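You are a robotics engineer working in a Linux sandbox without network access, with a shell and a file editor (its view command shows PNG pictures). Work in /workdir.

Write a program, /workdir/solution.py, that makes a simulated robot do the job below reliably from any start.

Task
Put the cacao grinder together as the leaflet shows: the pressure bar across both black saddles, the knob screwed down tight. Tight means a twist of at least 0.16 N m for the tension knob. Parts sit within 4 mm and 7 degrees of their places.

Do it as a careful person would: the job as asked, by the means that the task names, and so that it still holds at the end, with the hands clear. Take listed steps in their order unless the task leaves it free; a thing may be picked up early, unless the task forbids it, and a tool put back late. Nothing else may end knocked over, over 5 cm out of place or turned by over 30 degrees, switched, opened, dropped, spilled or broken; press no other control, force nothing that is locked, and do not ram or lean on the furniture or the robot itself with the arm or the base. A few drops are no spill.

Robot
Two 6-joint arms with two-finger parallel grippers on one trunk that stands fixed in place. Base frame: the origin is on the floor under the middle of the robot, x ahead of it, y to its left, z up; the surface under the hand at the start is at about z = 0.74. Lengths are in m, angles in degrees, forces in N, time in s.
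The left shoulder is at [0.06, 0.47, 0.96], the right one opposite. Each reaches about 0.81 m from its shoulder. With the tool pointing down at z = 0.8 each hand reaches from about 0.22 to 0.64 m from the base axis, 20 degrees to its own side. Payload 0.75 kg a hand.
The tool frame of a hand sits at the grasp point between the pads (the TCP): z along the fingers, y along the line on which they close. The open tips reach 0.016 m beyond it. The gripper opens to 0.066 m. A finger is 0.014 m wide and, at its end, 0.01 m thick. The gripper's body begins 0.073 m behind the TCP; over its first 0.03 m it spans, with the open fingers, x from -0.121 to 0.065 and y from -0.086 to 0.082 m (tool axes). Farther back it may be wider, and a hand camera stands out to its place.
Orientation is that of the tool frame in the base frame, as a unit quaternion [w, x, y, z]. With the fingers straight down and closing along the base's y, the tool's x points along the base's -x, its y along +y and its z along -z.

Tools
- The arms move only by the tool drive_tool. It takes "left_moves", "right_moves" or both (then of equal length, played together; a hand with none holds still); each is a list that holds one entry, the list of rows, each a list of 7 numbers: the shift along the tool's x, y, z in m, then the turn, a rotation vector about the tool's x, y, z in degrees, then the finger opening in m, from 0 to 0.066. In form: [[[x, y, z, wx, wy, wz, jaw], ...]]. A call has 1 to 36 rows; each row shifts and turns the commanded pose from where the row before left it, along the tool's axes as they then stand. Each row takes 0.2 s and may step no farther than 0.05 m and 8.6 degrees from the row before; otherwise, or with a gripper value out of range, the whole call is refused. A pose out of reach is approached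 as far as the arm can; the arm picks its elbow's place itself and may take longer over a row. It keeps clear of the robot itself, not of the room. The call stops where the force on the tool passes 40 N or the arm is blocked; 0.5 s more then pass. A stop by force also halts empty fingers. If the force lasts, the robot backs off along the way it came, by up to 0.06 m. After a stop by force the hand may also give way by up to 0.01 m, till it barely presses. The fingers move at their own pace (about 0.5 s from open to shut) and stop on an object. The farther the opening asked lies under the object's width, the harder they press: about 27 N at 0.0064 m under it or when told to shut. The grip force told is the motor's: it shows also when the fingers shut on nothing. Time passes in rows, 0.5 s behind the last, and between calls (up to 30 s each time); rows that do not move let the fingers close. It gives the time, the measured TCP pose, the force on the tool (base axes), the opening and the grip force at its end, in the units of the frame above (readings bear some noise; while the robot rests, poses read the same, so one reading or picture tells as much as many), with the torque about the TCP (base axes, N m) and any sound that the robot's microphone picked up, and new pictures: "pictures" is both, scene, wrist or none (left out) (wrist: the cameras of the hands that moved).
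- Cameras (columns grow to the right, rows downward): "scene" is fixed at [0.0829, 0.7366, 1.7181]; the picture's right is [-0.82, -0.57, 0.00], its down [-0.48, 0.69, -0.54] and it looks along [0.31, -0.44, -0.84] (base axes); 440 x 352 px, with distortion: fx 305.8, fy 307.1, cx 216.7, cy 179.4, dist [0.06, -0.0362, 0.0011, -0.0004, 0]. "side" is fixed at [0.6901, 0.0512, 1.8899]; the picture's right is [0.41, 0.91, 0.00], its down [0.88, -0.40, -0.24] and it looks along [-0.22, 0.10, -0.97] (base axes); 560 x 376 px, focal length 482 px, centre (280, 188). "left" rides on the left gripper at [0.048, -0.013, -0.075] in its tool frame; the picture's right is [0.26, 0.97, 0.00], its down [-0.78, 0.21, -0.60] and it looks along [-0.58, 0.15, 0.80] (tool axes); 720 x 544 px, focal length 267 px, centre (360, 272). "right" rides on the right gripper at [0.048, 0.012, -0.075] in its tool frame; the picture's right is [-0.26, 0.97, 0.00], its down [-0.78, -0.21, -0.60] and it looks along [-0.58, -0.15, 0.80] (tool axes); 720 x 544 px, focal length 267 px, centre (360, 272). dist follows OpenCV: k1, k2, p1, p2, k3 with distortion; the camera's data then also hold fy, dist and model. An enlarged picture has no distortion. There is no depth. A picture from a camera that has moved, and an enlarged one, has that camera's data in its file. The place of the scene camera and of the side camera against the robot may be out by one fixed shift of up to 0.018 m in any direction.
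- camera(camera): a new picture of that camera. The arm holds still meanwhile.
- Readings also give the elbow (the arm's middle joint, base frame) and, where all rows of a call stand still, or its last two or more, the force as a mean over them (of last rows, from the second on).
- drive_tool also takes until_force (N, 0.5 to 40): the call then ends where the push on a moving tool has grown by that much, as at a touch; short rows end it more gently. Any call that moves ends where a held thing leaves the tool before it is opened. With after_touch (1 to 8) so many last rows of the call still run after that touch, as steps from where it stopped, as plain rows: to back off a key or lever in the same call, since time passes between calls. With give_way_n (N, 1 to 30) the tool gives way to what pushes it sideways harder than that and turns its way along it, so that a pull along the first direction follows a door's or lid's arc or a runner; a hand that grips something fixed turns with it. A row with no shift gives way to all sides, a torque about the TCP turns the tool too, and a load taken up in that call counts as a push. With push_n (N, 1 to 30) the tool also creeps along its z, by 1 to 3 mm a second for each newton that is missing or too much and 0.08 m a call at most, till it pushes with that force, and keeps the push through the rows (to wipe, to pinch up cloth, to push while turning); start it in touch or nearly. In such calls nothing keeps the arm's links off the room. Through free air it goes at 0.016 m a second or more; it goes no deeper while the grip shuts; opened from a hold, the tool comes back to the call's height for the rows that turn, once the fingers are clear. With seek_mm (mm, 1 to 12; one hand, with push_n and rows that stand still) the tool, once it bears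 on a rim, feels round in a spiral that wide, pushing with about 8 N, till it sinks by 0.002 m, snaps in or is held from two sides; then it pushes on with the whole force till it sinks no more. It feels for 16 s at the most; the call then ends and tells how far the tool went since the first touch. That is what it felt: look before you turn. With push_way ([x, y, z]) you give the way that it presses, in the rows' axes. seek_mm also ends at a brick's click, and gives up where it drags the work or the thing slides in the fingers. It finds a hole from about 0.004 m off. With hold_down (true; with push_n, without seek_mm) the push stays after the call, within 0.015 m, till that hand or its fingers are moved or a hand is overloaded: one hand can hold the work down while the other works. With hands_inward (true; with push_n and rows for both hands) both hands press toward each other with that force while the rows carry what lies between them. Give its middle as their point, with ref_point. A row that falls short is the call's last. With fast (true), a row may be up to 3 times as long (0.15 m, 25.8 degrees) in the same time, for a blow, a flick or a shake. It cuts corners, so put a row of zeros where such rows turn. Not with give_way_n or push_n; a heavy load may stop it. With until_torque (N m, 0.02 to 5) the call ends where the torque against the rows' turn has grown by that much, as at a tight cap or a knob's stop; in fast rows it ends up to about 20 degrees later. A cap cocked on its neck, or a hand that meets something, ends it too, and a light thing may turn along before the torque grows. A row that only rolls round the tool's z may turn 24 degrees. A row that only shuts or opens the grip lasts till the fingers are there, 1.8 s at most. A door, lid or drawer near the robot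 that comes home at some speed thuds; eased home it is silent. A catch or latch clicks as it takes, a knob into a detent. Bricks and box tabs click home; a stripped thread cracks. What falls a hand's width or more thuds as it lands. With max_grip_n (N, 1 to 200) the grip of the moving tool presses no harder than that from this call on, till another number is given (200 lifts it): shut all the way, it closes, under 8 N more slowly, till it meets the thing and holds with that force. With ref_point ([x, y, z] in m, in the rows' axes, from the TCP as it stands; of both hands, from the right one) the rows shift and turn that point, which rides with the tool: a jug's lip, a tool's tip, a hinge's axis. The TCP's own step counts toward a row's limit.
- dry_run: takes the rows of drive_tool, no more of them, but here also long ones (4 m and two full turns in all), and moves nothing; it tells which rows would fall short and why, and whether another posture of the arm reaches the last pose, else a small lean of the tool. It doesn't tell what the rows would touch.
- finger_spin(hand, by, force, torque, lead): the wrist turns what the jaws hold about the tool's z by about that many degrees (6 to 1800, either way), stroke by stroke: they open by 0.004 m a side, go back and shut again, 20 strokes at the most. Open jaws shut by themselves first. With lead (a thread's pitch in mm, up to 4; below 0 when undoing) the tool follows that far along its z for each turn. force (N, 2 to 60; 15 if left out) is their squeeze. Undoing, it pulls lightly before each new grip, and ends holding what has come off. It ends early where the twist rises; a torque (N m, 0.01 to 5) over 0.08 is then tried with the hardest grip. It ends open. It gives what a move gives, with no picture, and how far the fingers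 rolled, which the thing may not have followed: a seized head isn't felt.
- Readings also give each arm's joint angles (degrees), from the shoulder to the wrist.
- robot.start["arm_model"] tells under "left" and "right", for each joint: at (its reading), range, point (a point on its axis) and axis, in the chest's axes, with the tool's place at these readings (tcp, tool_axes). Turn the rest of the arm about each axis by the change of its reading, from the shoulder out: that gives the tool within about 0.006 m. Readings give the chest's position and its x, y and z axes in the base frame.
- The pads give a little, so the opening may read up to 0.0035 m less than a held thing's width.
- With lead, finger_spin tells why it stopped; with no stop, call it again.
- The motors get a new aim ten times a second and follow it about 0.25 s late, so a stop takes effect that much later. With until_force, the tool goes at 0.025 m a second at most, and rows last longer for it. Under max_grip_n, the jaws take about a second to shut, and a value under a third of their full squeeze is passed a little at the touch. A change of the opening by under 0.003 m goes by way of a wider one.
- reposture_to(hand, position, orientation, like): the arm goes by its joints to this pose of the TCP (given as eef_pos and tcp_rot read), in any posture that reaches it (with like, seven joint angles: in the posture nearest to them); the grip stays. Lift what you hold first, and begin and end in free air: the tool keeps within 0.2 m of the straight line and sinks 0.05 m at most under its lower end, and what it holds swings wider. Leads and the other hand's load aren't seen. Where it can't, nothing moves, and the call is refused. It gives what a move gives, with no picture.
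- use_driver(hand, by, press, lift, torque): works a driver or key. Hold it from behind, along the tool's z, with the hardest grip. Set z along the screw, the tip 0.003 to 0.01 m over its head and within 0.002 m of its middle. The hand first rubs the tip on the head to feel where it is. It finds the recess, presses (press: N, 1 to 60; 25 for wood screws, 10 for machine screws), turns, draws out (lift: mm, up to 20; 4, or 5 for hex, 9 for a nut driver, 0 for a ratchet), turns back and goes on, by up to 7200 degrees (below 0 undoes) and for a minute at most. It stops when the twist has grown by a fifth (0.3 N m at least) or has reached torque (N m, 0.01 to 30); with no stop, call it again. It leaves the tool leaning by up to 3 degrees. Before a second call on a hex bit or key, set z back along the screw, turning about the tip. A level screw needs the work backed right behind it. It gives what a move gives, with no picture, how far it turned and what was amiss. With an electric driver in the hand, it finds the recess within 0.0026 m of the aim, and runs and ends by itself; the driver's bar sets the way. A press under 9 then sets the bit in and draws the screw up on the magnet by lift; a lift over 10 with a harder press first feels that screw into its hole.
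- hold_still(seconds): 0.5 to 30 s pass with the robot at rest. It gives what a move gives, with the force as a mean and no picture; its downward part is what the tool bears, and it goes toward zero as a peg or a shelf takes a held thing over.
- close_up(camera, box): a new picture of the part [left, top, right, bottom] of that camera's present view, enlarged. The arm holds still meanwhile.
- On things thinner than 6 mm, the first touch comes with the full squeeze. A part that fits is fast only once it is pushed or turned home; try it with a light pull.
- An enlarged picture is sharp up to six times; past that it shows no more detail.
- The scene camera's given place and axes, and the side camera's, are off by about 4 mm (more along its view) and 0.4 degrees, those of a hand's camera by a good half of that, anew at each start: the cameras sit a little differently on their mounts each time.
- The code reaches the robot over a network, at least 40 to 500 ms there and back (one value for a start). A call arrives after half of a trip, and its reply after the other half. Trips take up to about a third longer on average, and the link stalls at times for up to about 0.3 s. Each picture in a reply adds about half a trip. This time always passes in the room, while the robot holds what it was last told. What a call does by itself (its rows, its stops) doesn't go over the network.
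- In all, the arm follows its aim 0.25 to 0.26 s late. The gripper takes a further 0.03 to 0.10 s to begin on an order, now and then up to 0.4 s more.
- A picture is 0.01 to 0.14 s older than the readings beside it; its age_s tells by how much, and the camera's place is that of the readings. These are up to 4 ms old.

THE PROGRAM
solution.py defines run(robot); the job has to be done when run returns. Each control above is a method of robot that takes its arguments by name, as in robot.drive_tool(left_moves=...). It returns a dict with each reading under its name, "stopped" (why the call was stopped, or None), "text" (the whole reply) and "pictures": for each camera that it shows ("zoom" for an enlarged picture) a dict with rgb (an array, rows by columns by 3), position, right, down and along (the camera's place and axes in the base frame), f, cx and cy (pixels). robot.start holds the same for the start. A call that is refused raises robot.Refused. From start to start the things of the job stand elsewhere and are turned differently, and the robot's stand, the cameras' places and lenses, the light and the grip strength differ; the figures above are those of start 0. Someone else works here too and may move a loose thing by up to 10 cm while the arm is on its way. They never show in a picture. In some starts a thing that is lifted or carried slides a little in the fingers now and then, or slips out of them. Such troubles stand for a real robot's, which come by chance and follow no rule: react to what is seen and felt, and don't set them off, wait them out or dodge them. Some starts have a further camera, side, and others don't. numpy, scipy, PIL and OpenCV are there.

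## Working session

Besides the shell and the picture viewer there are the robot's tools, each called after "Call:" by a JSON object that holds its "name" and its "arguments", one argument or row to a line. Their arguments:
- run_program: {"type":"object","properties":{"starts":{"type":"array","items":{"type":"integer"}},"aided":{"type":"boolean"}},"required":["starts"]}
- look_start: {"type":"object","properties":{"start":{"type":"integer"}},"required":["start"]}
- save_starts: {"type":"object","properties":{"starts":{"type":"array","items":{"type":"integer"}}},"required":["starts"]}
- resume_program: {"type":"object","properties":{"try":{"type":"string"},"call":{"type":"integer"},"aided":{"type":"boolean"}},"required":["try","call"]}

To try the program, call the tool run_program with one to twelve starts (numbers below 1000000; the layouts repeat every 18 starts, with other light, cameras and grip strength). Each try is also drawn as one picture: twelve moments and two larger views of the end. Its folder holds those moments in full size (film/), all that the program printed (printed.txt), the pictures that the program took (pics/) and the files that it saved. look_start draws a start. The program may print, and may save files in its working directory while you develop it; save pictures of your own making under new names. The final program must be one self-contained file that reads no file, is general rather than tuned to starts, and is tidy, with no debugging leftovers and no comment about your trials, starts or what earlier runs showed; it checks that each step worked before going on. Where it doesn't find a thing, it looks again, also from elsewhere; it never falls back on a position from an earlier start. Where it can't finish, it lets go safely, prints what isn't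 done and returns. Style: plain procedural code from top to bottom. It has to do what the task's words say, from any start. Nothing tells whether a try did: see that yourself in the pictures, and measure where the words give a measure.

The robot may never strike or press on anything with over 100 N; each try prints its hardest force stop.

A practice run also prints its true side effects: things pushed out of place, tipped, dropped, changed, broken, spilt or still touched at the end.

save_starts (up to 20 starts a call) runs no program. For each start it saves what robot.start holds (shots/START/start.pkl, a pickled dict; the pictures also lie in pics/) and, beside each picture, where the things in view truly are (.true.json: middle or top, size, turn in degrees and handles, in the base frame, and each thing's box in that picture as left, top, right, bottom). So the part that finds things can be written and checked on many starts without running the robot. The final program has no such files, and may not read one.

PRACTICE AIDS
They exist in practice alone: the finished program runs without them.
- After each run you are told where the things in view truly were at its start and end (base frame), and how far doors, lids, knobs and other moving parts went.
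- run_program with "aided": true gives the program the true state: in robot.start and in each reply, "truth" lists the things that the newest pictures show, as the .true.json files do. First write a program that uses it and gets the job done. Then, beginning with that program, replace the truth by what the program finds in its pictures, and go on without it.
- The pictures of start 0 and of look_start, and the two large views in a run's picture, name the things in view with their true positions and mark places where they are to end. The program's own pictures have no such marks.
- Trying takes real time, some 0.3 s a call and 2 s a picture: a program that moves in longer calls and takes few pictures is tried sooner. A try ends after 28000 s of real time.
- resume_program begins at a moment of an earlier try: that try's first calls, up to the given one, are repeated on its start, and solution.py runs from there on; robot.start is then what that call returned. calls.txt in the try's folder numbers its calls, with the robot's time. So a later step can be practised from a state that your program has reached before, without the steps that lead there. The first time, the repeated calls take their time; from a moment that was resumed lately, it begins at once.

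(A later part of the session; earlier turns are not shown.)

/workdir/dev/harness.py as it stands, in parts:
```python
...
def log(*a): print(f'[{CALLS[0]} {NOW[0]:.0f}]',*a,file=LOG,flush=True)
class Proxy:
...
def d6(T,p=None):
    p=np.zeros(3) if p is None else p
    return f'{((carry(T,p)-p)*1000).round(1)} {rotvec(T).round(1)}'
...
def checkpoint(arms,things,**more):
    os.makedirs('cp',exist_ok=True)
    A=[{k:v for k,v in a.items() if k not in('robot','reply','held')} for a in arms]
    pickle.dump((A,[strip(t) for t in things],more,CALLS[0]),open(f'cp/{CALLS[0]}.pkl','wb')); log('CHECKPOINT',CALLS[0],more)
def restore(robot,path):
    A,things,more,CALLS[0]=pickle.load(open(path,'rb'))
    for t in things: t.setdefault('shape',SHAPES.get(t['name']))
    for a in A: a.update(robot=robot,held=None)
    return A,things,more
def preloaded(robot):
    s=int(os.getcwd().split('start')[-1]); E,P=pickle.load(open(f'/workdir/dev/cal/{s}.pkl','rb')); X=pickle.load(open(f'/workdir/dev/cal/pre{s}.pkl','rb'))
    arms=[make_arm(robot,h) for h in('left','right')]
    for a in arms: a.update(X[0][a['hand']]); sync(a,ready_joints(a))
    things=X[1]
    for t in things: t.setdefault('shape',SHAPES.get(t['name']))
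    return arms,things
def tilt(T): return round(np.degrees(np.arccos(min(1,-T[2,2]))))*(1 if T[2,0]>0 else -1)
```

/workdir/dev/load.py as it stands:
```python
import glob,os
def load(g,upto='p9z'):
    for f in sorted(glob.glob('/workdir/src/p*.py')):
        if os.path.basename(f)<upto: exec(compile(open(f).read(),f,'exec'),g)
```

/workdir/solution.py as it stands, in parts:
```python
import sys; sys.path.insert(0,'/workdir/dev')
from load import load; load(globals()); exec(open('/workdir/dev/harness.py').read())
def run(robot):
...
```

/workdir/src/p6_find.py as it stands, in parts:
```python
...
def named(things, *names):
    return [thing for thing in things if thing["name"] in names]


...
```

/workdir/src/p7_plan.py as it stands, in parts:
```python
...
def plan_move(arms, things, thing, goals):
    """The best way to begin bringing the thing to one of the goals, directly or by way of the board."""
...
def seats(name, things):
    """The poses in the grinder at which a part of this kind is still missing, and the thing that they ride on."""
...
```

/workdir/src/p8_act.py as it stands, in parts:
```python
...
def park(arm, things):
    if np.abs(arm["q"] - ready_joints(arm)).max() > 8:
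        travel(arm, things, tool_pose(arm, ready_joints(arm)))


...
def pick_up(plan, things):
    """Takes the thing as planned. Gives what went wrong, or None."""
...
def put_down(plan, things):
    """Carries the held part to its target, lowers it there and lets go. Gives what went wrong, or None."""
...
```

```bash
cd /workdir; cat src/p5_calib.py src/p6_find.py
```

```text
# ---------------------------------------------------------------- looking, and calibrating the arms by what they see
# A thing is a dict with its name, shape and pose. A sighting is a thing's pose in a view's camera frame.

TABLE, BOARD_TOP = 0.740, 0.754


@functools.cache
def fingers(opening, grown):
    return model(*finger(1, opening, grown), *finger(-1, opening, grown))


def place_view(view):
    """Sets the pose of a hand camera's view from its arm's calibration."""
    view["tool"] = tool_pose(view["arm"], view["q"], view["torque"])
    view["pose"] = view["tool"] @ camera_mount(view["arm"])
    view["blockers"] = [(fingers(round(view["opening"] / MM), 1.0), view["tool"])]
    return view


def hand_view(arm, picture):
    return place_view({**make_view(picture), "arm": arm, "q": arm["q"], "opening": arm["opening"],
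                       "torque": gravity_torque(arm, arm["q"])})


def find_fingers(arm, views):
    """Corrects the camera's place in the hand by where the dark fingers stand in these pictures of one zoom."""
    shape = fingers(round(views[0]["opening"] / MM, 1), 0.0)
    tips = {**shape, "edges": shape["edges"][shape["edges"][:, 2] > -0.03]}
    bright = {**views[0], "rgb": np.sort([view["rgb"] for view in views], axis=0)[-2], "pose": arm["eye"],
              "blockers": [], "blurred": {}}
    start = slide_search(bright, [(tips, np.eye(4))], 6 * MM)[0][1]
    motion, share, _ = fit([bright], [(tips, np.eye(4))], spread(4, 0.1), 3 * MM, start=start, pivot=np.zeros(3))
    if share > 0.5:
        arm["eye"] = shift(*-motion[:3, 3]) @ arm["eye"]


def middle(thing):
    return carry(thing["pose"], thing["shape"]["middle"])


def placed(things):
    return [(thing["shape"], thing["pose"]) for thing in things]


def both_axes(R):
    return np.kron(np.eye(2), R[:3, :3])


def leverage(T, point):
    """How a small step of the frame T, along its own axes, shifts and turns a point that rides with it."""
    slopes = both_axes(T)
    slopes[:3, 3:] = np.cross(T[:3, :3].T, point - T[:3, 3]).T
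    return slopes


def sighting(view, thing, others, reach):
    """Finds the thing in the view, up to reach (m) from where it is expected; None if it doesn't show well."""
    scene, blockers = placed([thing]), placed(other for other in others if other is not thing)
    if len(seen_edges(view, scene, blockers + view["blockers"], 100)[0]) < 40:
        return None
    prior, starts = spread(2 * reach / MM, 0.6 + 0.08 * reach / MM), [np.eye(4)]
    if reach > 8 * MM:
        turns = [nudge(np.r_[0, 0, 0, 0, 0, angle], middle(thing)) for angle in np.array([-1.5, 0, 1.5]) * reach]
        starts = [slide @ T for T in turns
                  for _, slide in slide_search(view, [(thing["shape"], T @ thing["pose"])], reach, blockers)]
    motion, share, info = max((fit([view], scene, prior, min(reach, 12 * MM), blockers, start, most=250)
                               for start in starts), key=lambda result: result[1], default=(None, 0, None))
    if share < 0.45:
        return None
    axes = both_axes(view["pose"])
    blur = inv(info - prior + spread(300, 60)) + inv(spread(0.25, 0.08))
    return {"view": view, "thing": thing, "seen": inv(view["pose"]) @ motion @ thing["pose"], "share": share,
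            "weight": np.linalg.cholesky(axes.T @ inv(blur) @ axes).T}


def calibrate(arms, things, sightings):
    """Adjusts the arms' errors and the poses of the things, which stand upright on the board, to fit the sightings."""
    cuts = np.cumsum([0] + [24] * len(arms) + [6] * len(things))
    columns = {id(owner): np.arange(a, b) for owner, a, b in zip(arms + things, cuts, cuts[1:])}
    radians = np.repeat([1, np.pi / 180], 3)[:, None]
    for softness in (30, 30, 15, 8, 5, 3, 3, 3):
        info, pull = np.zeros((cuts[-1], cuts[-1])), np.zeros(cuts[-1])
        for arm in arms:
            own = columns[id(arm)]
            info[own, own] = ERROR_SPREADS ** -2
            pull[own] = info[own, own] * (USUAL_ERRORS - arm["errors"])
        for thing in things:
            own, T = columns[id(thing)], thing["pose"]
            info[own, own] = np.diag(spread((300, 300, 0.5), (0.1, 0.1, 30)))
            pull[own] = info[own, own] * np.r_[0, 0, BOARD_TOP - T[2, 3], np.cross(T[:3, 2], UP)]
        for seen in sightings:
            view, thing = place_view(seen["view"]), seen["thing"]
            arm, T = view["arm"], view["pose"] @ seen["seen"]
            centre = carry(T, thing["shape"]["middle"])
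            joints = jacobian(arm["side"], view["q"] + arm["errors"][:6], centre) * radians
            stand, mount = leverage(frame(p=SHOULDER * [1, arm["side"], 1]), centre), leverage(view["pose"], centre)
            slopes = np.zeros((6, cuts[-1]))
            slopes[:, columns[id(arm)]] = np.hstack([joints, joints * view["torque"], stand, mount])
            slopes[:, columns[id(thing)]] = -np.eye(6)
            weight = seen["weight"] @ both_axes(view["pose"]).T
            miss = weight @ np.r_[middle(thing) - centre, np.radians(rotvec(thing["pose"] @ inv(T)))]
            seen["miss"] = norm(miss)
            trust = 1 / (1 + (seen["miss"] / softness) ** 2)
            info += trust * (weight @ slopes).T @ weight @ slopes
            pull += trust * (weight @ slopes).T @ miss
        step = np.linalg.solve(info, pull)
        for arm in arms:
            arm["errors"] = arm["errors"] + step[columns[id(arm)]]
        for thing in things:
            thing["pose"] = nudge(step[columns[id(thing)]], middle(thing)) @ thing["pose"]
    return inv(info)


# ---------------------------------------------------------------- finding the things

CELL = 3 * MM
GRID = np.stack(np.meshgrid(np.arange(0.2, 0.85, CELL), np.arange(-0.5, 0.95, CELL), indexing="ij"), -1)
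TONES = np.float32([[1 / 3, -0.5, 1], [1 / 3, 1, 0], [1 / 3, -0.5, -1]])
# The ways in which each kind of thing can lie: its tilt (a rotation vector), and after how many degrees about
# the vertical it looks the same again.
RESTS = {
    "ring": [((0, 0, 0), 1), ((40, 0, 0), 360)],
    "seat": [((0, 0, 0), 1), ((40, 0, 0), 360)],
    "spring": [((0, 0, 0), 1), ((90, 0, 0), 180)],
    "knob": [((0, 0, 0), 72), ((180, 0, 0), 72), ((60, 0, 0), 360)],
    "runner": [((0, 90, 0), 180), ((25, 0, 0), 360)],
    "saddle": [((0, 0, 0), 180), ((180, 0, 0), 180), ((90, 0, 0), 360), ((0, 18, 0), 360)],
    "scraper": [((85, 0, 0), 360), ((0, 0, 0), 180), ((180, 0, 0), 180), ((0, 88, 0), 360), ((97, 0, 0), 360)],
    "bar": [((0, 0, 0), 180), ((90, 0, 0), 180)],
    "cradle": [((0, 0, 0), 180)], "drum": [((0, 0, 0), 1)], "base": [((0, 0, 0), 90)],
    "holder": [((0, 0, 0), 180)], "rest": [((0, 0, 0), 180)],
}


def make_thing(name, pose):
    return {"name": name, "shape": SHAPES[name], "pose": pose}


def named(things, *names):
    return [thing for thing in things if thing["name"] in names]


def forget_pictures(views, keep=6):
    """Frees the working copies of the pictures when they pile up."""
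    if sum(bool(view["blurred"]) for view in views) > keep:
        for view in views:
            view["blurred"].clear()


def surface_at(board, points):
    local = carry(inv(board["pose"]), points)
    return np.where((np.abs(local[..., :2]) < board["shape"]["corners"].max(0)[:2]).all(-1), BOARD_TOP, TABLE)


def resting(shape, R, spot, surface):
    """The pose in which the shape, turned by R, lies on the surface with its middle over the spot."""
    centre = R @ shape["middle"]
    return frame(R, (spot[0] - centre[0], spot[1] - centre[1], surface - (shape["corners"] @ R[2]).min()))


def upright(T, height):
    return frame(swing(T[:3, 2], UP) @ T[:3, :3], (*T[:2, 3], height))


def shows(view, points, things=()):
    """Which points lie in the picture with nothing known in front of them."""
    flat, eye = points.reshape(-1, 3), view["pose"][:3, 3]
    good = in_picture(view, project(view, flat)) & ((flat - eye) @ view["pose"][:3, 2] > 0.02)
    for shape, T in in_the_way(view["blockers"] + placed(things), eye, flat[good]):
        good[good] = first_hit(shape, T, eye, flat[good] - eye) > 1
    return good.reshape(points.shape[:-1])


def tones(view, pixels):
    """Brightness, greenness and warmth at these pixels; the table has (0, 0, 0) and the board a greenness of 1."""
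    return (sample(blurred(view, 0.8), pixels) @ TONES - view["arm"]["grey"]) / view["arm"]["vivid"]


def from_above(view, height, things=()):
    """The picture's tones laid out at this height, and where they are valid."""
    points = np.dstack([GRID, np.broadcast_to(height, GRID.shape[:2])])
    sight = view["pose"][:3, 3] - points
    valid = (unit(sight)[..., 2] > 0.5) & (norm(sight, axis=-1) < 0.6)
    valid[valid] = shows(view, points[valid], things)
    return tones(view, project(view, points)), cv2.erode(np.uint8(valid), np.ones((3, 3))) > 0


def smooth(image, sigma):
    return cv2.GaussianBlur(np.float32(image), (0, 0), sigma / CELL)


def mean_from_above(views, height, things=()):
    """The views' average tones from above, and how many views went into it."""
    total, count = 0, 0
    for view in views:
        image, valid = from_above(view, height, things)
        total, count = total + image * valid[..., None], count + valid
    return total / np.maximum(count, 1)[..., None], count


def balance_colours(arm, views):
    """Keeps how the two big surfaces, the grey table and the green board, look to this arm's camera."""
    arm["grey"], arm["vivid"] = 0, 1
    seen = np.vstack([image[valid & (GRID[..., 0] > 0.3)] for image, valid in (from_above(view, TABLE) for view in views)])
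    green = seen[:, 1] > np.mean(np.percentile(seen[:, 1], [25, 92]))
    arm["grey"] = np.median(seen[~green], axis=0)
    arm["vivid"] = np.r_[1, [np.median(seen[green, 1]) - arm["grey"][1]] * 2]


def rough_spots(views):
    """Where the base, the drum and the cradle about are, told by their colours."""
    image, count = mean_from_above(views, BOARD_TOP + 0.05)
    light, green, warm = np.moveaxis(image, -1, 0)
    near = smooth(green > 0.5, 0.08) > 0.15
    ways = np.radians(np.arange(0, 360, 15))
    around = [np.roll(smooth(light, 0.006), (round(0.088 / CELL * np.cos(a)), round(0.088 / CELL * np.sin(a))), (0, 1))
              for a in ways]
    spots = {}
    for name, score in (("cradle", smooth(-warm, 0.03)), ("base", np.percentile(around, 25, axis=0) - smooth(light, 0.025)),
                        ("drum", smooth(np.minimum(-light, 0.5) - 0.5 * np.abs(green), 0.04))):
        free = near & (GRID[..., 0] > 0.36) & (count > 0)
        for spot in spots.values():
            free &= norm(GRID - spot, axis=-1) > 0.15
        spots[name] = GRID[free][score[free].argmax()]
    return spots


def find_board(views, things):
    image, count = mean_from_above(views, BOARD_TOP, things)
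    green = cv2.morphologyEx(np.uint8(image[..., 1] > 0.5), cv2.MORPH_OPEN, np.ones((4, 4)))
    for thing in things:
        green |= norm(GRID - thing["pose"][:2, 3], axis=-1) < 0.04
    _, labels, stats, _ = cv2.connectedComponentsWithStats(cv2.morphologyEx(green, cv2.MORPH_CLOSE, np.ones((15, 15))))
    (x, y), sides, angle = cv2.minAreaRect(np.float32(GRID[labels == 1 + stats[1:, 4].argmax()]))
    board = make_thing("board", frame(rot(z=angle + 90 * (sides[0] < sides[1])), (x, y, BOARD_TOP)))
    board["pose"] = fit(views, placed([board]), spread((20, 20, 0.01), (0.001, 0.001, 3)), 0.012, placed(things))[0] @ board["pose"]
    return board


def map_big_things(arms, wide, sharp):
    """Finds the base, the drum, the cradle and the board, and calibrates the arms on them."""
    things = []
    for name, spot in rough_spots(wide).items():
        poses = [frame(rot(z=yaw), (*spot, BOARD_TOP)) for yaw in np.arange(0, RESTS[name][0][1], 10)]
        views = clear_views(wide, np.r_[spot, BOARD_TOP + 0.05], 0.07, [], 4)
        things.append(make_thing(name, max(poses, key=lambda T: sum(
            score for view in views for score, _ in slide_search(view, [(SHAPES[name], T)], 0.07)))))
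    for reach, views in ((0.07, wide), (0.03, wide), (0.008, wide), (0.006, sharp), (0.003, sharp)):
        if len(things) == 3 and views is sharp:
            things.append(find_board(wide, things))
        sightings = []
        for view in views:
            sightings += filter(None, (sighting(view, thing, things, reach) for thing in things))
            view["blurred"].clear()
        calibrate(arms, things, sightings)
        for view in wide + sharp:
            place_view(view)
    for thing in things:
        thing["pose"] = upright(thing["pose"], BOARD_TOP)
    return things, sightings


def stand_out(views, board, things):
    """How clearly each place on the table differs from the bare surface in all the views that show it."""
    height = surface_at(board, np.dstack([GRID, GRID[..., 0]]))
    total, count = 0.3 * np.log(0.1), 0.3
    for view in views:
        image, valid = from_above(view, height + 2 * MM, things + [board])
        for surface in (height == TABLE, height == BOARD_TOP):
            usual = np.median(image[surface & valid], axis=0) if (surface & valid).sum() > 300 else None
            valid &= ~surface | (usual is not None)
            image[surface] -= 0 if usual is None else usual
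        bare = valid * np.exp(-norm(image / [0.6, 0.4, 0.6], axis=-1) ** 2)
        image -= smooth(image * bare[..., None], 0.025) / (smooth(bare, 0.025)[..., None] + 0.02)
        fine = image[..., 0] - smooth(image[..., 0], 0.004)
        odd = np.hypot(norm(image / [1.2, 1.2, 2.5], axis=-1), np.sqrt(smooth(fine ** 2 * valid, 0.003)) / 0.3)
        total, count = total + valid * np.log(np.minimum(odd, 1) + 0.05), count + valid
    return np.exp(total / count), height


def clear_views(views, point, radius, things, count):
    """The sharpest views, from different places, in which the surroundings of the point are not hidden."""
    around = point + radius * np.array([(0, 0, 0), (1, 0, 0), (-1, 0, 0), (0, 1, 0), (0, -1, 0), (0, 0, 0.7)])
    worth = []
    for view in views:
        sight = view["pose"][:3, 3] - point
        sharpness = min(view["f"] / norm(sight), 5000) ** 0.5
        worth.append(shows(view, around, things).mean() ** 2 * sharpness * np.clip(unit(sight)[2] + 0.2, 0, 1))
    chosen = []
    for i in np.argsort(worth)[::-1]:
        if worth[i] > 0.3 * max(worth) and all(gap(views[i]["pose"], other["pose"])[0] > 0.02 for other in chosen):
            chosen.append(views[i])
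    return chosen[:count]


def look_of(thing, views, others):
    """The middle tones of what the views show where the thing should be, and the spread of their brightness."""
    found = [np.zeros((1, 3))]
    for view in views:
        outline, eye = project(view, carry(thing["pose"], thing["shape"]["corners"])), view["pose"][:3, 3]
        pixels = np.stack(np.meshgrid(*np.linspace(outline.min(0), outline.max(0), 24).T), -1).reshape(-1, 2)
        rays = pixel_rays(view, pixels)
        depth = first_hit(thing["shape"], thing["pose"], eye, rays)
        on = np.flatnonzero(depth < 9)
        on = on[shows(view, eye + rays[on] * depth[on, None], others)]
        found.append(tones(view, pixels[None])[0, on])
    found = np.vstack(found)
    return np.r_[np.median(found, axis=0), np.median(np.abs(found[:, 0] - np.median(found[:, 0])))]


def lying_prior():
    """What is known of a pose from its lying on the table, where it may lean on something."""
    return spread((10, 10, 4), (6, 6, 20))


def identify(name, spot, reach, views, board, others):
    """The pose in which a thing of this kind near the spot best fits the views, and its share of edges found."""
    shape, blockers, guesses = SHAPES[name], placed(others), []
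    views = clear_views(views, spot + UP * 0.01, 0.6 * shape["reach"], others, 3)
    if not views:
        return 0.0, None
    eye = views[0]["pose"][:3, 3]
    for tilt, period in RESTS[name]:
        for yaw in np.arange(0, period, 15 if shape["reach"] < 0.05 else 10):
            R = rot(z=yaw) @ rot(*tilt)
            T = resting(shape, R, spot, spot[2])
            for score, slide in slide_search(views[0], [(shape, T)], reach, blockers, 2):
                sight = carry(slide @ T, shape["middle"]) - eye
                for surface in (BOARD_TOP, TABLE):
                    height = carry(T, shape["middle"])[2] + surface - spot[2]
                    at = eye + sight * (height - eye[2]) / sight[2]
                    if surface in surface_at(board, at + 0.012 * np.array([(1, 1, 0), (-1, -1, 0), (1, -1, 0), (-1, 1, 0)])):
                        guesses.append((score, resting(shape, R, at, surface)))
    guesses = [(score + sum(found[0] for view in views[1:] for found in slide_search(view, [(shape, T)], 4 * MM, blockers)), T)
               for score, T in sorted(guesses, key=lambda guess: -guess[0])[:16]]
    results = [(0.0, None)]
    for _, T in sorted(guesses, key=lambda guess: -guess[0])[:4]:
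        motion, share, _ = fit(views, [(shape, T)], lying_prior(), 6 * MM, blockers, most=150)
        results.append((share, motion @ T))
    return max(results, key=lambda result: result[0])


# Lowest and highest brightness, greenness and warmth of each kind of loose thing, and how many there are.
LOOKS = {
    "holder": ((-0.5, -0.4, 2), (0.6, 0.9, 4.4), 1), "rest": ((-0.5, -0.4, 2), (0.6, 0.9, 4.4), 1),
    "scraper": ((-1.2, -3, 3.5), (0.5, -0.9, 10), 2), "seat": ((-1.2, 1.1, 3.5), (0.6, 3.5, 11), 2),
    "bar": ((-0.1, -0.6, -1.4), (1.5, 0.5, 0.9), 1), "ring": ((0.1, -0.5, -1.2), (1.5, 0.6, 1), 1),
    "knob": ((-2, -0.5, -1.2), (-0.25, 0.4, 0.5), 1), "saddle": ((-2, -0.5, -1.2), (-0.2, 0.4, 0.5), 2),
    "runner": ((-1, -0.4, -0.7), (0.15, 0.35, 0.7), 2), "spring": ((-0.9, -0.3, -0.7), (0.3, 0.6, 0.7), 1),
}


def find_leaflet(odd, board):
    """The leaflet as an obstacle: the biggest patch behind the board, leaning away from the robot."""
    far = board["pose"][0, 3] + board["shape"]["corners"][:, 1].max()
    patch = np.uint8((odd > 0.15) & (GRID[..., 0] > far + 0.02))
    patch = cv2.morphologyEx(cv2.morphologyEx(patch, cv2.MORPH_CLOSE, np.ones((3, 3))), cv2.MORPH_OPEN, np.ones((13, 13)))
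    count, labels, stats, _ = cv2.connectedComponentsWithStats(patch)
    if count < 2:
        return []
    outline = cv2.convexHull(np.float32(GRID[labels == 1 + stats[1:, 4].argmax()]))[:, 0]
    corners = [(x + lean, y, TABLE + height) for x, y in outline for lean, height in ((0, 0), (0.075, 0.27))]
    return [{"name": "leaflet", "shape": model(hull(np.array(corners) / MM)), "pose": np.eye(4)}]


def promising_spots(odd, height, board, things):
    """The middles of the patches that stand out, clearest first, apart from what is known."""
    odd = smooth(cv2.morphologyEx(np.float32(odd), cv2.MORPH_OPEN, np.ones((3, 3))), 0.006)
    front = board["pose"][0, 3] - board["shape"]["corners"][:, 1].max()
    peaks = (odd >= cv2.dilate(odd, np.ones((7, 7)))) & (odd > 0.16) & (GRID[..., 0] > front - 0.015)
    spots = np.column_stack([GRID[peaks], height[peaks]])[np.argsort(-odd[peaks])]
    return [spot for spot in spots if not covered(spot, things)]


def covered(spot, things, margin=4 * MM):
    return any(cv2.pointPolygonTest(cv2.convexHull(np.float32(carry(T, shape["corners"])[:, :2])),
                                    spot[:2].tolist(), True) > -margin for shape, T in placed(things))


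def kinds_by_colour(spot, views, things):
    """The kinds whose colour shows around the spot."""
    patch = spot + 3 * MM * np.array([[(x, y, 1) for x in range(-3, 4) for y in range(-3, 4)]])
    seen = [tones(view, project(view, patch))[0] for view in clear_views(views, spot + UP * 0.005, 0.01, things, 3)]
    seen = np.vstack(seen) if seen else np.full((1, 3), np.inf)
    return [name for name, (low, high, _) in LOOKS.items()
            if ((seen + 0.15 > low) & (seen - 0.15 < high)).all(1).mean() > 0.08]


def try_kind(name, spot, views, board, things):
    """The thing of this kind that lies at the spot, if one fits there in shape and colour; else None."""
    share, T = identify(name, spot, 0.006 + SHAPES[name]["reach"], views, board, things)
    if share < (0.25 if name == "runner" else 0.38):
        return None
    thing = {**make_thing(name, T), "share": share}
    look = look_of(thing, clear_views(views, middle(thing), 0.6 * thing["shape"]["reach"], things, 3), things)
    if name == "runner" and look[3] < 0.12 or not (LOOKS[name][0] < look[:3]).all() or not (look[:3] < LOOKS[name][1]).all():
        return None
    return thing if covered(spot, [thing], 0.012) else None


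def missing(things):
    return [name for name, (_, _, count) in LOOKS.items() if len(named(things, name)) < count]


def find_parts(wide, views, things):
    """Adds the missing things that the views show to the list: sure finds at once, then the best of the rest."""
    board = named(things, "board")[0]

    def others():
        return [thing for thing in things if thing is not board]

    def accept(thing):
        if thing["name"] in missing(things) and not any(overlap(thing, other) for other in others()):
            things.append(thing)

    for kinds in (set(LOOKS) - {"spring"}, set(LOOKS)):
        odd, height = stand_out(wide, board, others())
        if not named(things, "leaflet"):
            things += find_leaflet(odd, board)
        doubtful = []
        for spot in promising_spots(odd, height, board, others())[:40]:
            if kinds & set(missing(things)) and not covered(spot, others()):
                names = [name for name in kinds_by_colour(spot, views, others()) if name in kinds & set(missing(things))]
                found = sorted(filter(None, (try_kind(name, spot, views, board, others()) for name in names)), key=doubt)
                if found and doubt(found[0]) < 0.4:
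                    accept(found[0])
                doubtful += found
                forget_pictures(views, 8)
        for thing in sorted(doubtful, key=doubt):
            accept(thing)


def doubt(thing):
    """The share of a thing's edges that were not found; stone shows fewer."""
    return 1 - thing["share"] - 0.25 * (thing["name"] == "runner")


def overlap(thing, other):
    """Whether the two take up the same room, by a good part of the smaller one."""
    small, big = sorted((thing, other), key=lambda one: one["shape"]["reach"])
    points = carry(inv(big["pose"]) @ small["pose"], (small["shape"]["corners"] + small["shape"]["middle"]) / 2)
    planes = ConvexHull(big["shape"]["corners"]).equations
    return ((points @ planes[:, :3].T + planes[:, 3]).max(1) < 0).mean() > 0.3


def face_front(base, views, things):
    """Turns the base's frame so that the side with the red button is its front."""
    patch = MM * np.array([(x, -101, z) for x in range(30, 62, 3) for z in range(20, 60, 3)])
    redness = []
    for T in (base["pose"] @ turn(z=yaw) for yaw in (0, 90, 180, 270)):
        points = carry(T, patch)
        seen = [tones(view, project(view, points)[None])[0, shows(view, points, things)] for view in views]
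        redness.append((sum(((found[:, 2] > 2.5) & (found[:, 1] < -0.6)).sum() for found in seen), T))
    base["pose"] = max(redness, key=lambda pair: pair[0])[1]
```

```bash
cd /workdir; cat > dev/driver.py <<'EOF'
import sys; sys.path.insert(0,'/workdir/dev')
from load import load; load(globals()); exec(open('/workdir/dev/harness.py').read())
FROM=None; UPTO=3
def run(robot):
    robot=Proxy(robot); first=0
    if FROM: arms,things,more=restore(robot,FROM); first=more['step']
    else: arms,things=preloaded(robot)
    for k,name in list(enumerate(STEPS))[first:UPTO]:
        checkpoint(arms,things,step=k)
        for attempt in range(5):
            goals,_=seats(name,things)
            p=min((plan_move(arms,things,x,goals) for x in named(things,name) if not x.get('seated')),key=lambda p:p['cost'])
            if not np.isfinite(p['cost']): log('NO PLAN',name); return
            log('PLAN',name,p['arm']['hand'],round(p['cost'],1),'final',p['final'],'tilt',tilt(p['from']@p['grip']),tilt(p['to']@p['grip']),'w',round(p['width']*1000))
            [park(a,things) for a in arms if a is not p['arm']]
            r=pick_up(p,things); log('pick',r)
            if r: continue
            r=put_down(p,things); log('put',r,r or (d6(p['seen'][0]),round(p['seen'][1],2)))
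            if r: return
            if p['final']: break
    checkpoint(arms,things,step=UPTO)
EOF
cp dev/driver.py solution.py; ls dev/cal | head -80 | tr '\n' ' '; ls start0/pics pics
```

```text
0.pkl 1.pkl 10.pkl 11.pkl 12.pkl 13.pkl 14.pkl 15.pkl 16.pkl 17.pkl 2.pkl 3.pkl 4.pkl 5.pkl 6.pkl 7.pkl 8.pkl 9.pkl pre0.pkl pre1.pkl pre10.pkl pre11.pkl pre12.pkl pre13.pkl pre14.pkl pre15.pkl pre16.pkl pre17.pkl pre2.pkl pre3.pkl pre4.pkl pre5.pkl pre6.pkl pre7.pkl pre8.pkl pre9.pkl things0.pkl things1.pkl things10.pkl things11.pkl things12.pkl things13.pkl things14.pkl things15.pkl things16.pkl things17.pkl things2.pkl things3.pkl things4.pkl things5.pkl things6.pkl things7.pkl things8.pkl things9.pkl pics:
a.png
b.png
leaf0.png
leaf1.png
side0.png
side1.png

start0/pics:
000_left.json
000_left.png
000_right.json
000_right.png
000_scene.json
000_scene.png
000_side.json
000_side.png
```

Call:
{"name": "run_program", "arguments": {
  "starts": [12,13],
  "aided": true
}}

```text
start 12: the program ran to its end; ended at 40 s after 13 calls; force stops 0; side effects: none; picture: runs/016_start12/film.png
truly, at the start (base frame, m): grinder base middle [0.511, 0.306, 0.858], turned -91.0 degrees; grinder drum middle [0.598, 0.547, 0.79], turned 2.0 degrees; thrust ring middle [0.36, 0.3, 0.758], turned 151.0 degrees; runner cradle middle [0.543, 0.107, 0.783], turned 94.0 degrees; stone runner middle [0.324, 0.471, 0.78], turned -136.0 degrees; runner saddle middle [0.344, 0.192, 0.773], turned 40.0 degrees; drum scraper middle [0.3, 0.047, 0.759], turned 176.0 degrees; spring seat middle [0.393, 0.492, 0.758], turned 139.0 degrees; stone runner middle [0.401, 0.696, 0.78], turned -154.0 degrees; runner saddle middle [0.411, 0.033, 0.773], turned -91.0 degrees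; drum scraper middle [0.566, -0.163, 0.745], turned -37.0 degrees; spring seat middle [0.395, 0.116, 0.758], turned 1.0 degrees; pressure bar middle [0.351, 0.039, 0.759], turned -91.0 degrees; pressure spring middle [0.322, 0.715, 0.764], turned 88.0 degrees; tension knob middle [0.419, -0.067, 0.766], turned -27.0 degrees; scraper holder middle [0.549, -0.055, 0.774], turned -91.0 degrees
truly, at the end (base frame, m): grinder base middle [0.511, 0.306, 0.858], turned -91.0 degrees; grinder drum middle [0.564, 0.48, 0.824], turned -71.0 degrees; thrust ring middle [0.36, 0.3, 0.758], turned 151.0 degrees; runner cradle middle [0.543, 0.107, 0.783], turned 94.0 degrees; stone runner middle [0.324, 0.471, 0.78], turned -136.0 degrees; runner saddle middle [0.344, 0.192, 0.773], turned 40.0 degrees; drum scraper middle [0.3, 0.047, 0.759], turned 176.0 degrees; spring seat middle [0.393, 0.492, 0.758], turned 139.0 degrees; stone runner middle [0.401, 0.696, 0.78], turned -154.0 degrees; runner saddle middle [0.411, 0.033, 0.773], turned -91.0 degrees; drum scraper middle [0.566, -0.163, 0.745], turned -37.0 degrees; spring seat middle [0.395, 0.116, 0.758], turned 1.0 degrees; pressure bar middle [0.351, 0.039, 0.759], turned -91.0 degrees; pressure spring middle [0.322, 0.715, 0.764], turned 88.0 degrees; tension knob middle [0.419, -0.067, 0.766], turned -27.0 degrees; green cutting board middle [0.472, 0.306, 0.747], turned -91.0 degrees

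start 13: the program ran to its end; ended at 44 s after 18 calls; force stops 0; side effects: mill drum is still touched; picture: runs/016_start13/film.png
truly, at the start (base frame, m): grinder base middle [0.467, 0.265, 0.858], turned -90.0 degrees; grinder drum middle [0.451, 0.489, 0.79], turned 175.0 degrees; thrust ring middle [0.315, 0.441, 0.758], turned 176.0 degrees; runner cradle middle [0.479, 0.033, 0.783], turned -177.0 degrees; stone runner middle [0.301, 0.671, 0.78], turned 49.0 degrees; runner saddle middle [0.361, 0.099, 0.773], turned -46.0 degrees; drum scraper middle [0.519, -0.162, 0.757], turned -64.0 degrees; spring seat middle [0.288, 0.167, 0.758], turned 176.0 degrees; stone runner middle [0.393, 0.667, 0.78], turned 39.0 degrees; runner saddle middle [0.395, -0.093, 0.773], turned -6.0 degrees; drum scraper middle [0.569, -0.177, 0.779], turned 150.0 degrees; spring seat middle [0.299, 0.215, 0.758], turned -159.0 degrees; pressure bar middle [0.316, -0.084, 0.759], turned -78.0 degrees; pressure spring middle [0.288, 0.091, 0.764], turned 125.0 degrees; tension knob middle [0.604, 0.192, 0.766], turned -9.0 degrees; green cutting board middle [0.427, 0.265, 0.747], turned -90.0 degrees
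truly, at the end (base frame, m): grinder base middle [0.469, 0.264, 0.858], turned -92.0 degrees; grinder drum middle [0.507, 0.357, 0.947], turned 155.0 degrees; thrust ring middle [0.315, 0.441, 0.758], turned 176.0 degrees; runner cradle middle [0.479, 0.033, 0.783], turned -177.0 degrees; stone runner middle [0.301, 0.671, 0.78], turned 49.0 degrees; runner saddle middle [0.361, 0.099, 0.773], turned -46.0 degrees; drum scraper middle [0.519, -0.162, 0.757], turned -64.0 degrees; spring seat middle [0.288, 0.167, 0.758], turned 176.0 degrees; stone runner middle [0.393, 0.667, 0.78], turned 39.0 degrees; runner saddle middle [0.395, -0.093, 0.773], turned -6.0 degrees; drum scraper middle [0.569, -0.177, 0.779], turned 150.0 degrees; spring seat middle [0.299, 0.215, 0.758], turned -159.0 degrees; pressure bar middle [0.316, -0.084, 0.759], turned -78.0 degrees; pressure spring middle [0.288, 0.091, 0.764], turned 125.0 degrees; tension knob middle [0.604, 0.192, 0.766], turned -9.0 degrees; green cutting board middle [0.427, 0.265, 0.747], turned -90.0 degrees
```

```bash
cd /workdir; for d in $(ls -d runs/016*); do echo == $d; cut -c1-200 $d/log.txt; done
```

```text
== runs/016_start12
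[2 4] CHECKPOINT 2 {'step': 0}
[2 4] PLAN drum left 2.7 final True tilt 30 30 w 32
[3 17]   travel left True [-1.9 -0.5  3. ] [ 0.2  0.  -0.2] q [-16.  32.  89.  31.  45. 113.]
[4 17]   refit drum [ 0.1 -0.2  0.6] [0.  0.  1.9] 0.7
[4 17]   refit drum [ 0. -0.  0.] [ 0.  -0.  -1.8] 0.54
[5 20]    vert z 820.8 [-1.6  0.7 -0.9] F [2.3, 1.0, 3.7] w 40.7 lag [ 0.  -0.1 -0.1  0.7 -0.2 -1. ]
[6 21]   settle [-1.6  0.7 -0.9] -> [-0.5 -0.3 -0.7] [ 0.  -0.1 -0.2] 1
[7 23]    vert z 805.8 [ 0.4 -0.7 -1. ] F [2.7, 0.8, 3.8] w 40.7 lag [-0.  -0.3  0.1  0.2 -0.3  0.1]
[9 26]   settle [ 0.4 -0.7 -0. ] -> [ 0.6 -0.2 -0.3] [-0.1 -0.2 -0.2] 2
[10 28]   jaw 0 31.6 20.9
[10 28] pick None
[12 39] STOPPED drive_tool stopped in row 7 (left hand): the held thing left the tool; the commanded pose is now the measured one
[13 40] put not carried not carried
== runs/016_start13
[2 3] CHECKPOINT 2 {'step': 0}
[2 3] PLAN drum left 1.6 final True tilt -15 -15 w 32
[3 17]   travel left True [-1.1  0.7  3.1] [ 0. -0.  0.] q [  -8.   25.   96.   11.   73. -146.]
[4 17]   refit drum [-0.3 -0.1  0.5] [ 0.5 -0.6  1.2] 0.73
[4 17]   refit drum [-0.1 -0.2 -0. ] [ 0.2 -0.2  1.7] 0.65
[5 19]    vert z 824.4 [-0.7 -0.4 -0. ] F [2.8, 2.1, 3.4] w 41.1 lag [-0.  -0.1  0.2  0.3 -0.5 -0.4]
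[5 19]   settle [-0.7 -0.4 -0. ] -> [-0.7 -0.4 -0. ] [-0.1  0.2  0. ] 0
[6 20]    vert z 809.4 [ 0.1 -0.2 -1.3] F [2.1, -0.4, 3.9] w 41.1 lag [ 0.  -0.2  0.1  0.2 -0.1 -0.2]
[6 20]   settle [ 0.1 -0.2 -0.3] -> [ 0.1 -0.2 -0.3] [-0.1 -0.1 -0.1] 0
[7 22]   jaw 0 31.7 33.4
[7 22] pick None
[9 30]   refit drum [-0.   0.2  0.1] [-7.8  6.9  0. ] 0.75
[9 30]   hold change (tool axes) [ 0.2 -0.2 -0.5] [ -0.4 -10.5   0.1] True
[10 34]    vert z 978.1 [ 8.6 15.9  1.4] F [4.6, 10.3, -1.8] w 31.1 lag [ 1.7 -0.7 -0.5  1.9 -0.1 -0.6]
[16 40] STOPPED drive_tool stopped in row 2 (left hand): the held thing left the tool; the commanded pose is now the measured one
[17 41]   settle [ 9.3 16.8  1.4] -> [15.3 38.8 -2.6] [ 3.3 -0.1  6.4] 7
[18 44]    vert z 966.4 [12.1 19.  11.5] F [6.7, 10.9, 9.9] w 0.0 lag [ 2.1  0.2  0.1  2.2 -0.2 -0.3]
[18 44] put stuck 98.9 stuck 98.9
```

View /workdir/runs/016_start13/film.png

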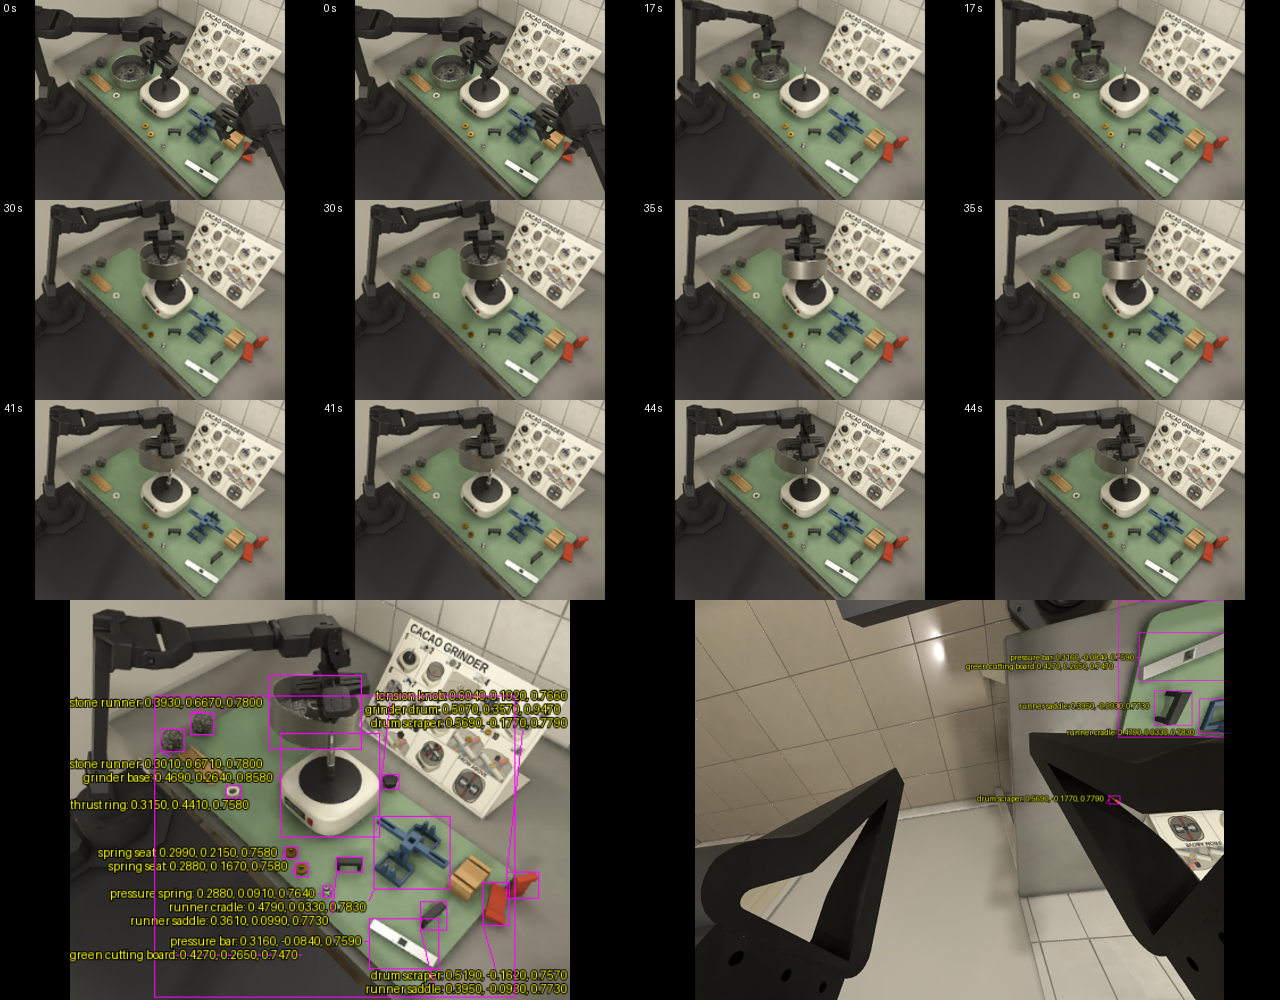

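View /workdir/runs/016_start12/film.png

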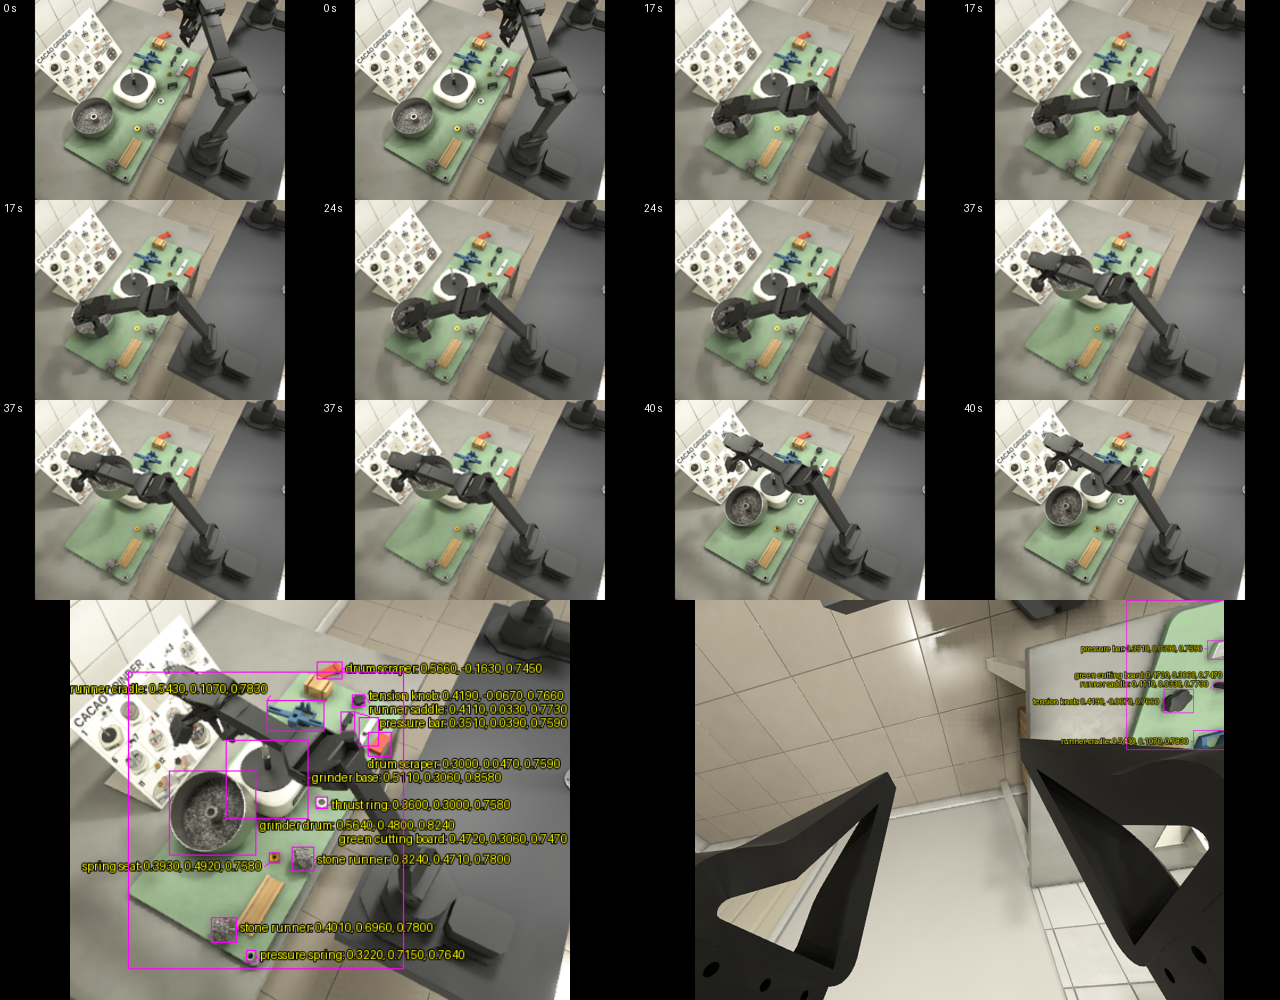

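```bash
cd /workdir; cat runs/016_start13/calls.txt | cut -c1-250; ls runs/016_start13/film runs/016_start13/ov runs/016_start12/film; cat dev/mont.py; python3 - <<'EOF'
import sys; sys.path.insert(0,'/workdir/dev')
import cv2,glob,numpy as np
f=sorted(glob.glob('runs/016_start13/film/*')); g=sorted(glob.glob('runs/016_start12/film/*'))
ims=[cv2.imread(x) for x in (f[4],f[6],g[5])]+[cv2.imread(sorted(glob.glob('runs/016_start13/ov/*hold*'))[0])]
print([i.shape for i in ims])
ims=[cv2.resize(i,(640,480)) for i in ims]
cv2.imwrite('pics/a.png',np.vstack([np.hstack(ims[:2]),np.hstack(ims[2:])]))
EOF
```

```text
1 1.6 s reposture_to
2 3.4 s reposture_to
3 17.4 s drive_tool
4 17.5 s close_up
5 19.1 s drive_tool
6 20.5 s drive_tool
7 21.7 s drive_tool
8 29.7 s drive_tool
9 29.8 s close_up
10 34.0 s drive_tool
11 35.0 s drive_tool
12 36.0 s drive_tool
13 37.0 s drive_tool
14 38.0 s drive_tool
15 39.0 s drive_tool
16 40.5 s drive_tool
17 41.4 s reposture_to
18 44.2 s drive_tool
runs/016_start12/film:
00_0s.png
01_0s.png
02_17s.png
03_17s.png
04_17s.png
05_24s.png
06_24s.png
07_37s.png
08_37s.png
09_37s.png
10_40s.png
11_40s.png

runs/016_start13/film:
00_0s.png
01_0s.png
02_17s.png
03_17s.png
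04_30s.png
05_30s.png
06_35s.png
07_35s.png
08_41s.png
09_41s.png
10_44s.png
11_44s.png

runs/016_start13/ov:
004_1_lying_drum.jpg
009_2_hold_drum.jpg
import cv2,numpy as np
def montage(ims,cols,path,w=None,labels=None):
    ims=[im if im.ndim==3 else np.dstack([im]*3) for im in ims]
    if w: ims=[cv2.resize(im,(w,int(w*ims[0].shape[0]/ims[0].shape[1])),interpolation=cv2.INTER_AREA if w<im.shape[1] else cv2.INTER_CUBIC) for im in ims]
    ims=[np.ascontiguousarray(im).astype(np.uint8) for im in ims]
    if labels:
        for im,l in zip(ims,labels): cv2.putText(im,str(l),(3,14),0,0.45,(255,255,0),1,cv2.LINE_AA)
    while len(ims)%cols: ims.append(np.zeros_like(ims[0]))
    cv2.imwrite(path,np.vstack([np.hstack(ims[i:i+cols]) for i in range(0,len(ims),cols)])[...,::-1])
[(400, 640, 3), (400, 640, 3), (400, 640, 3), (544, 720, 3)]
```

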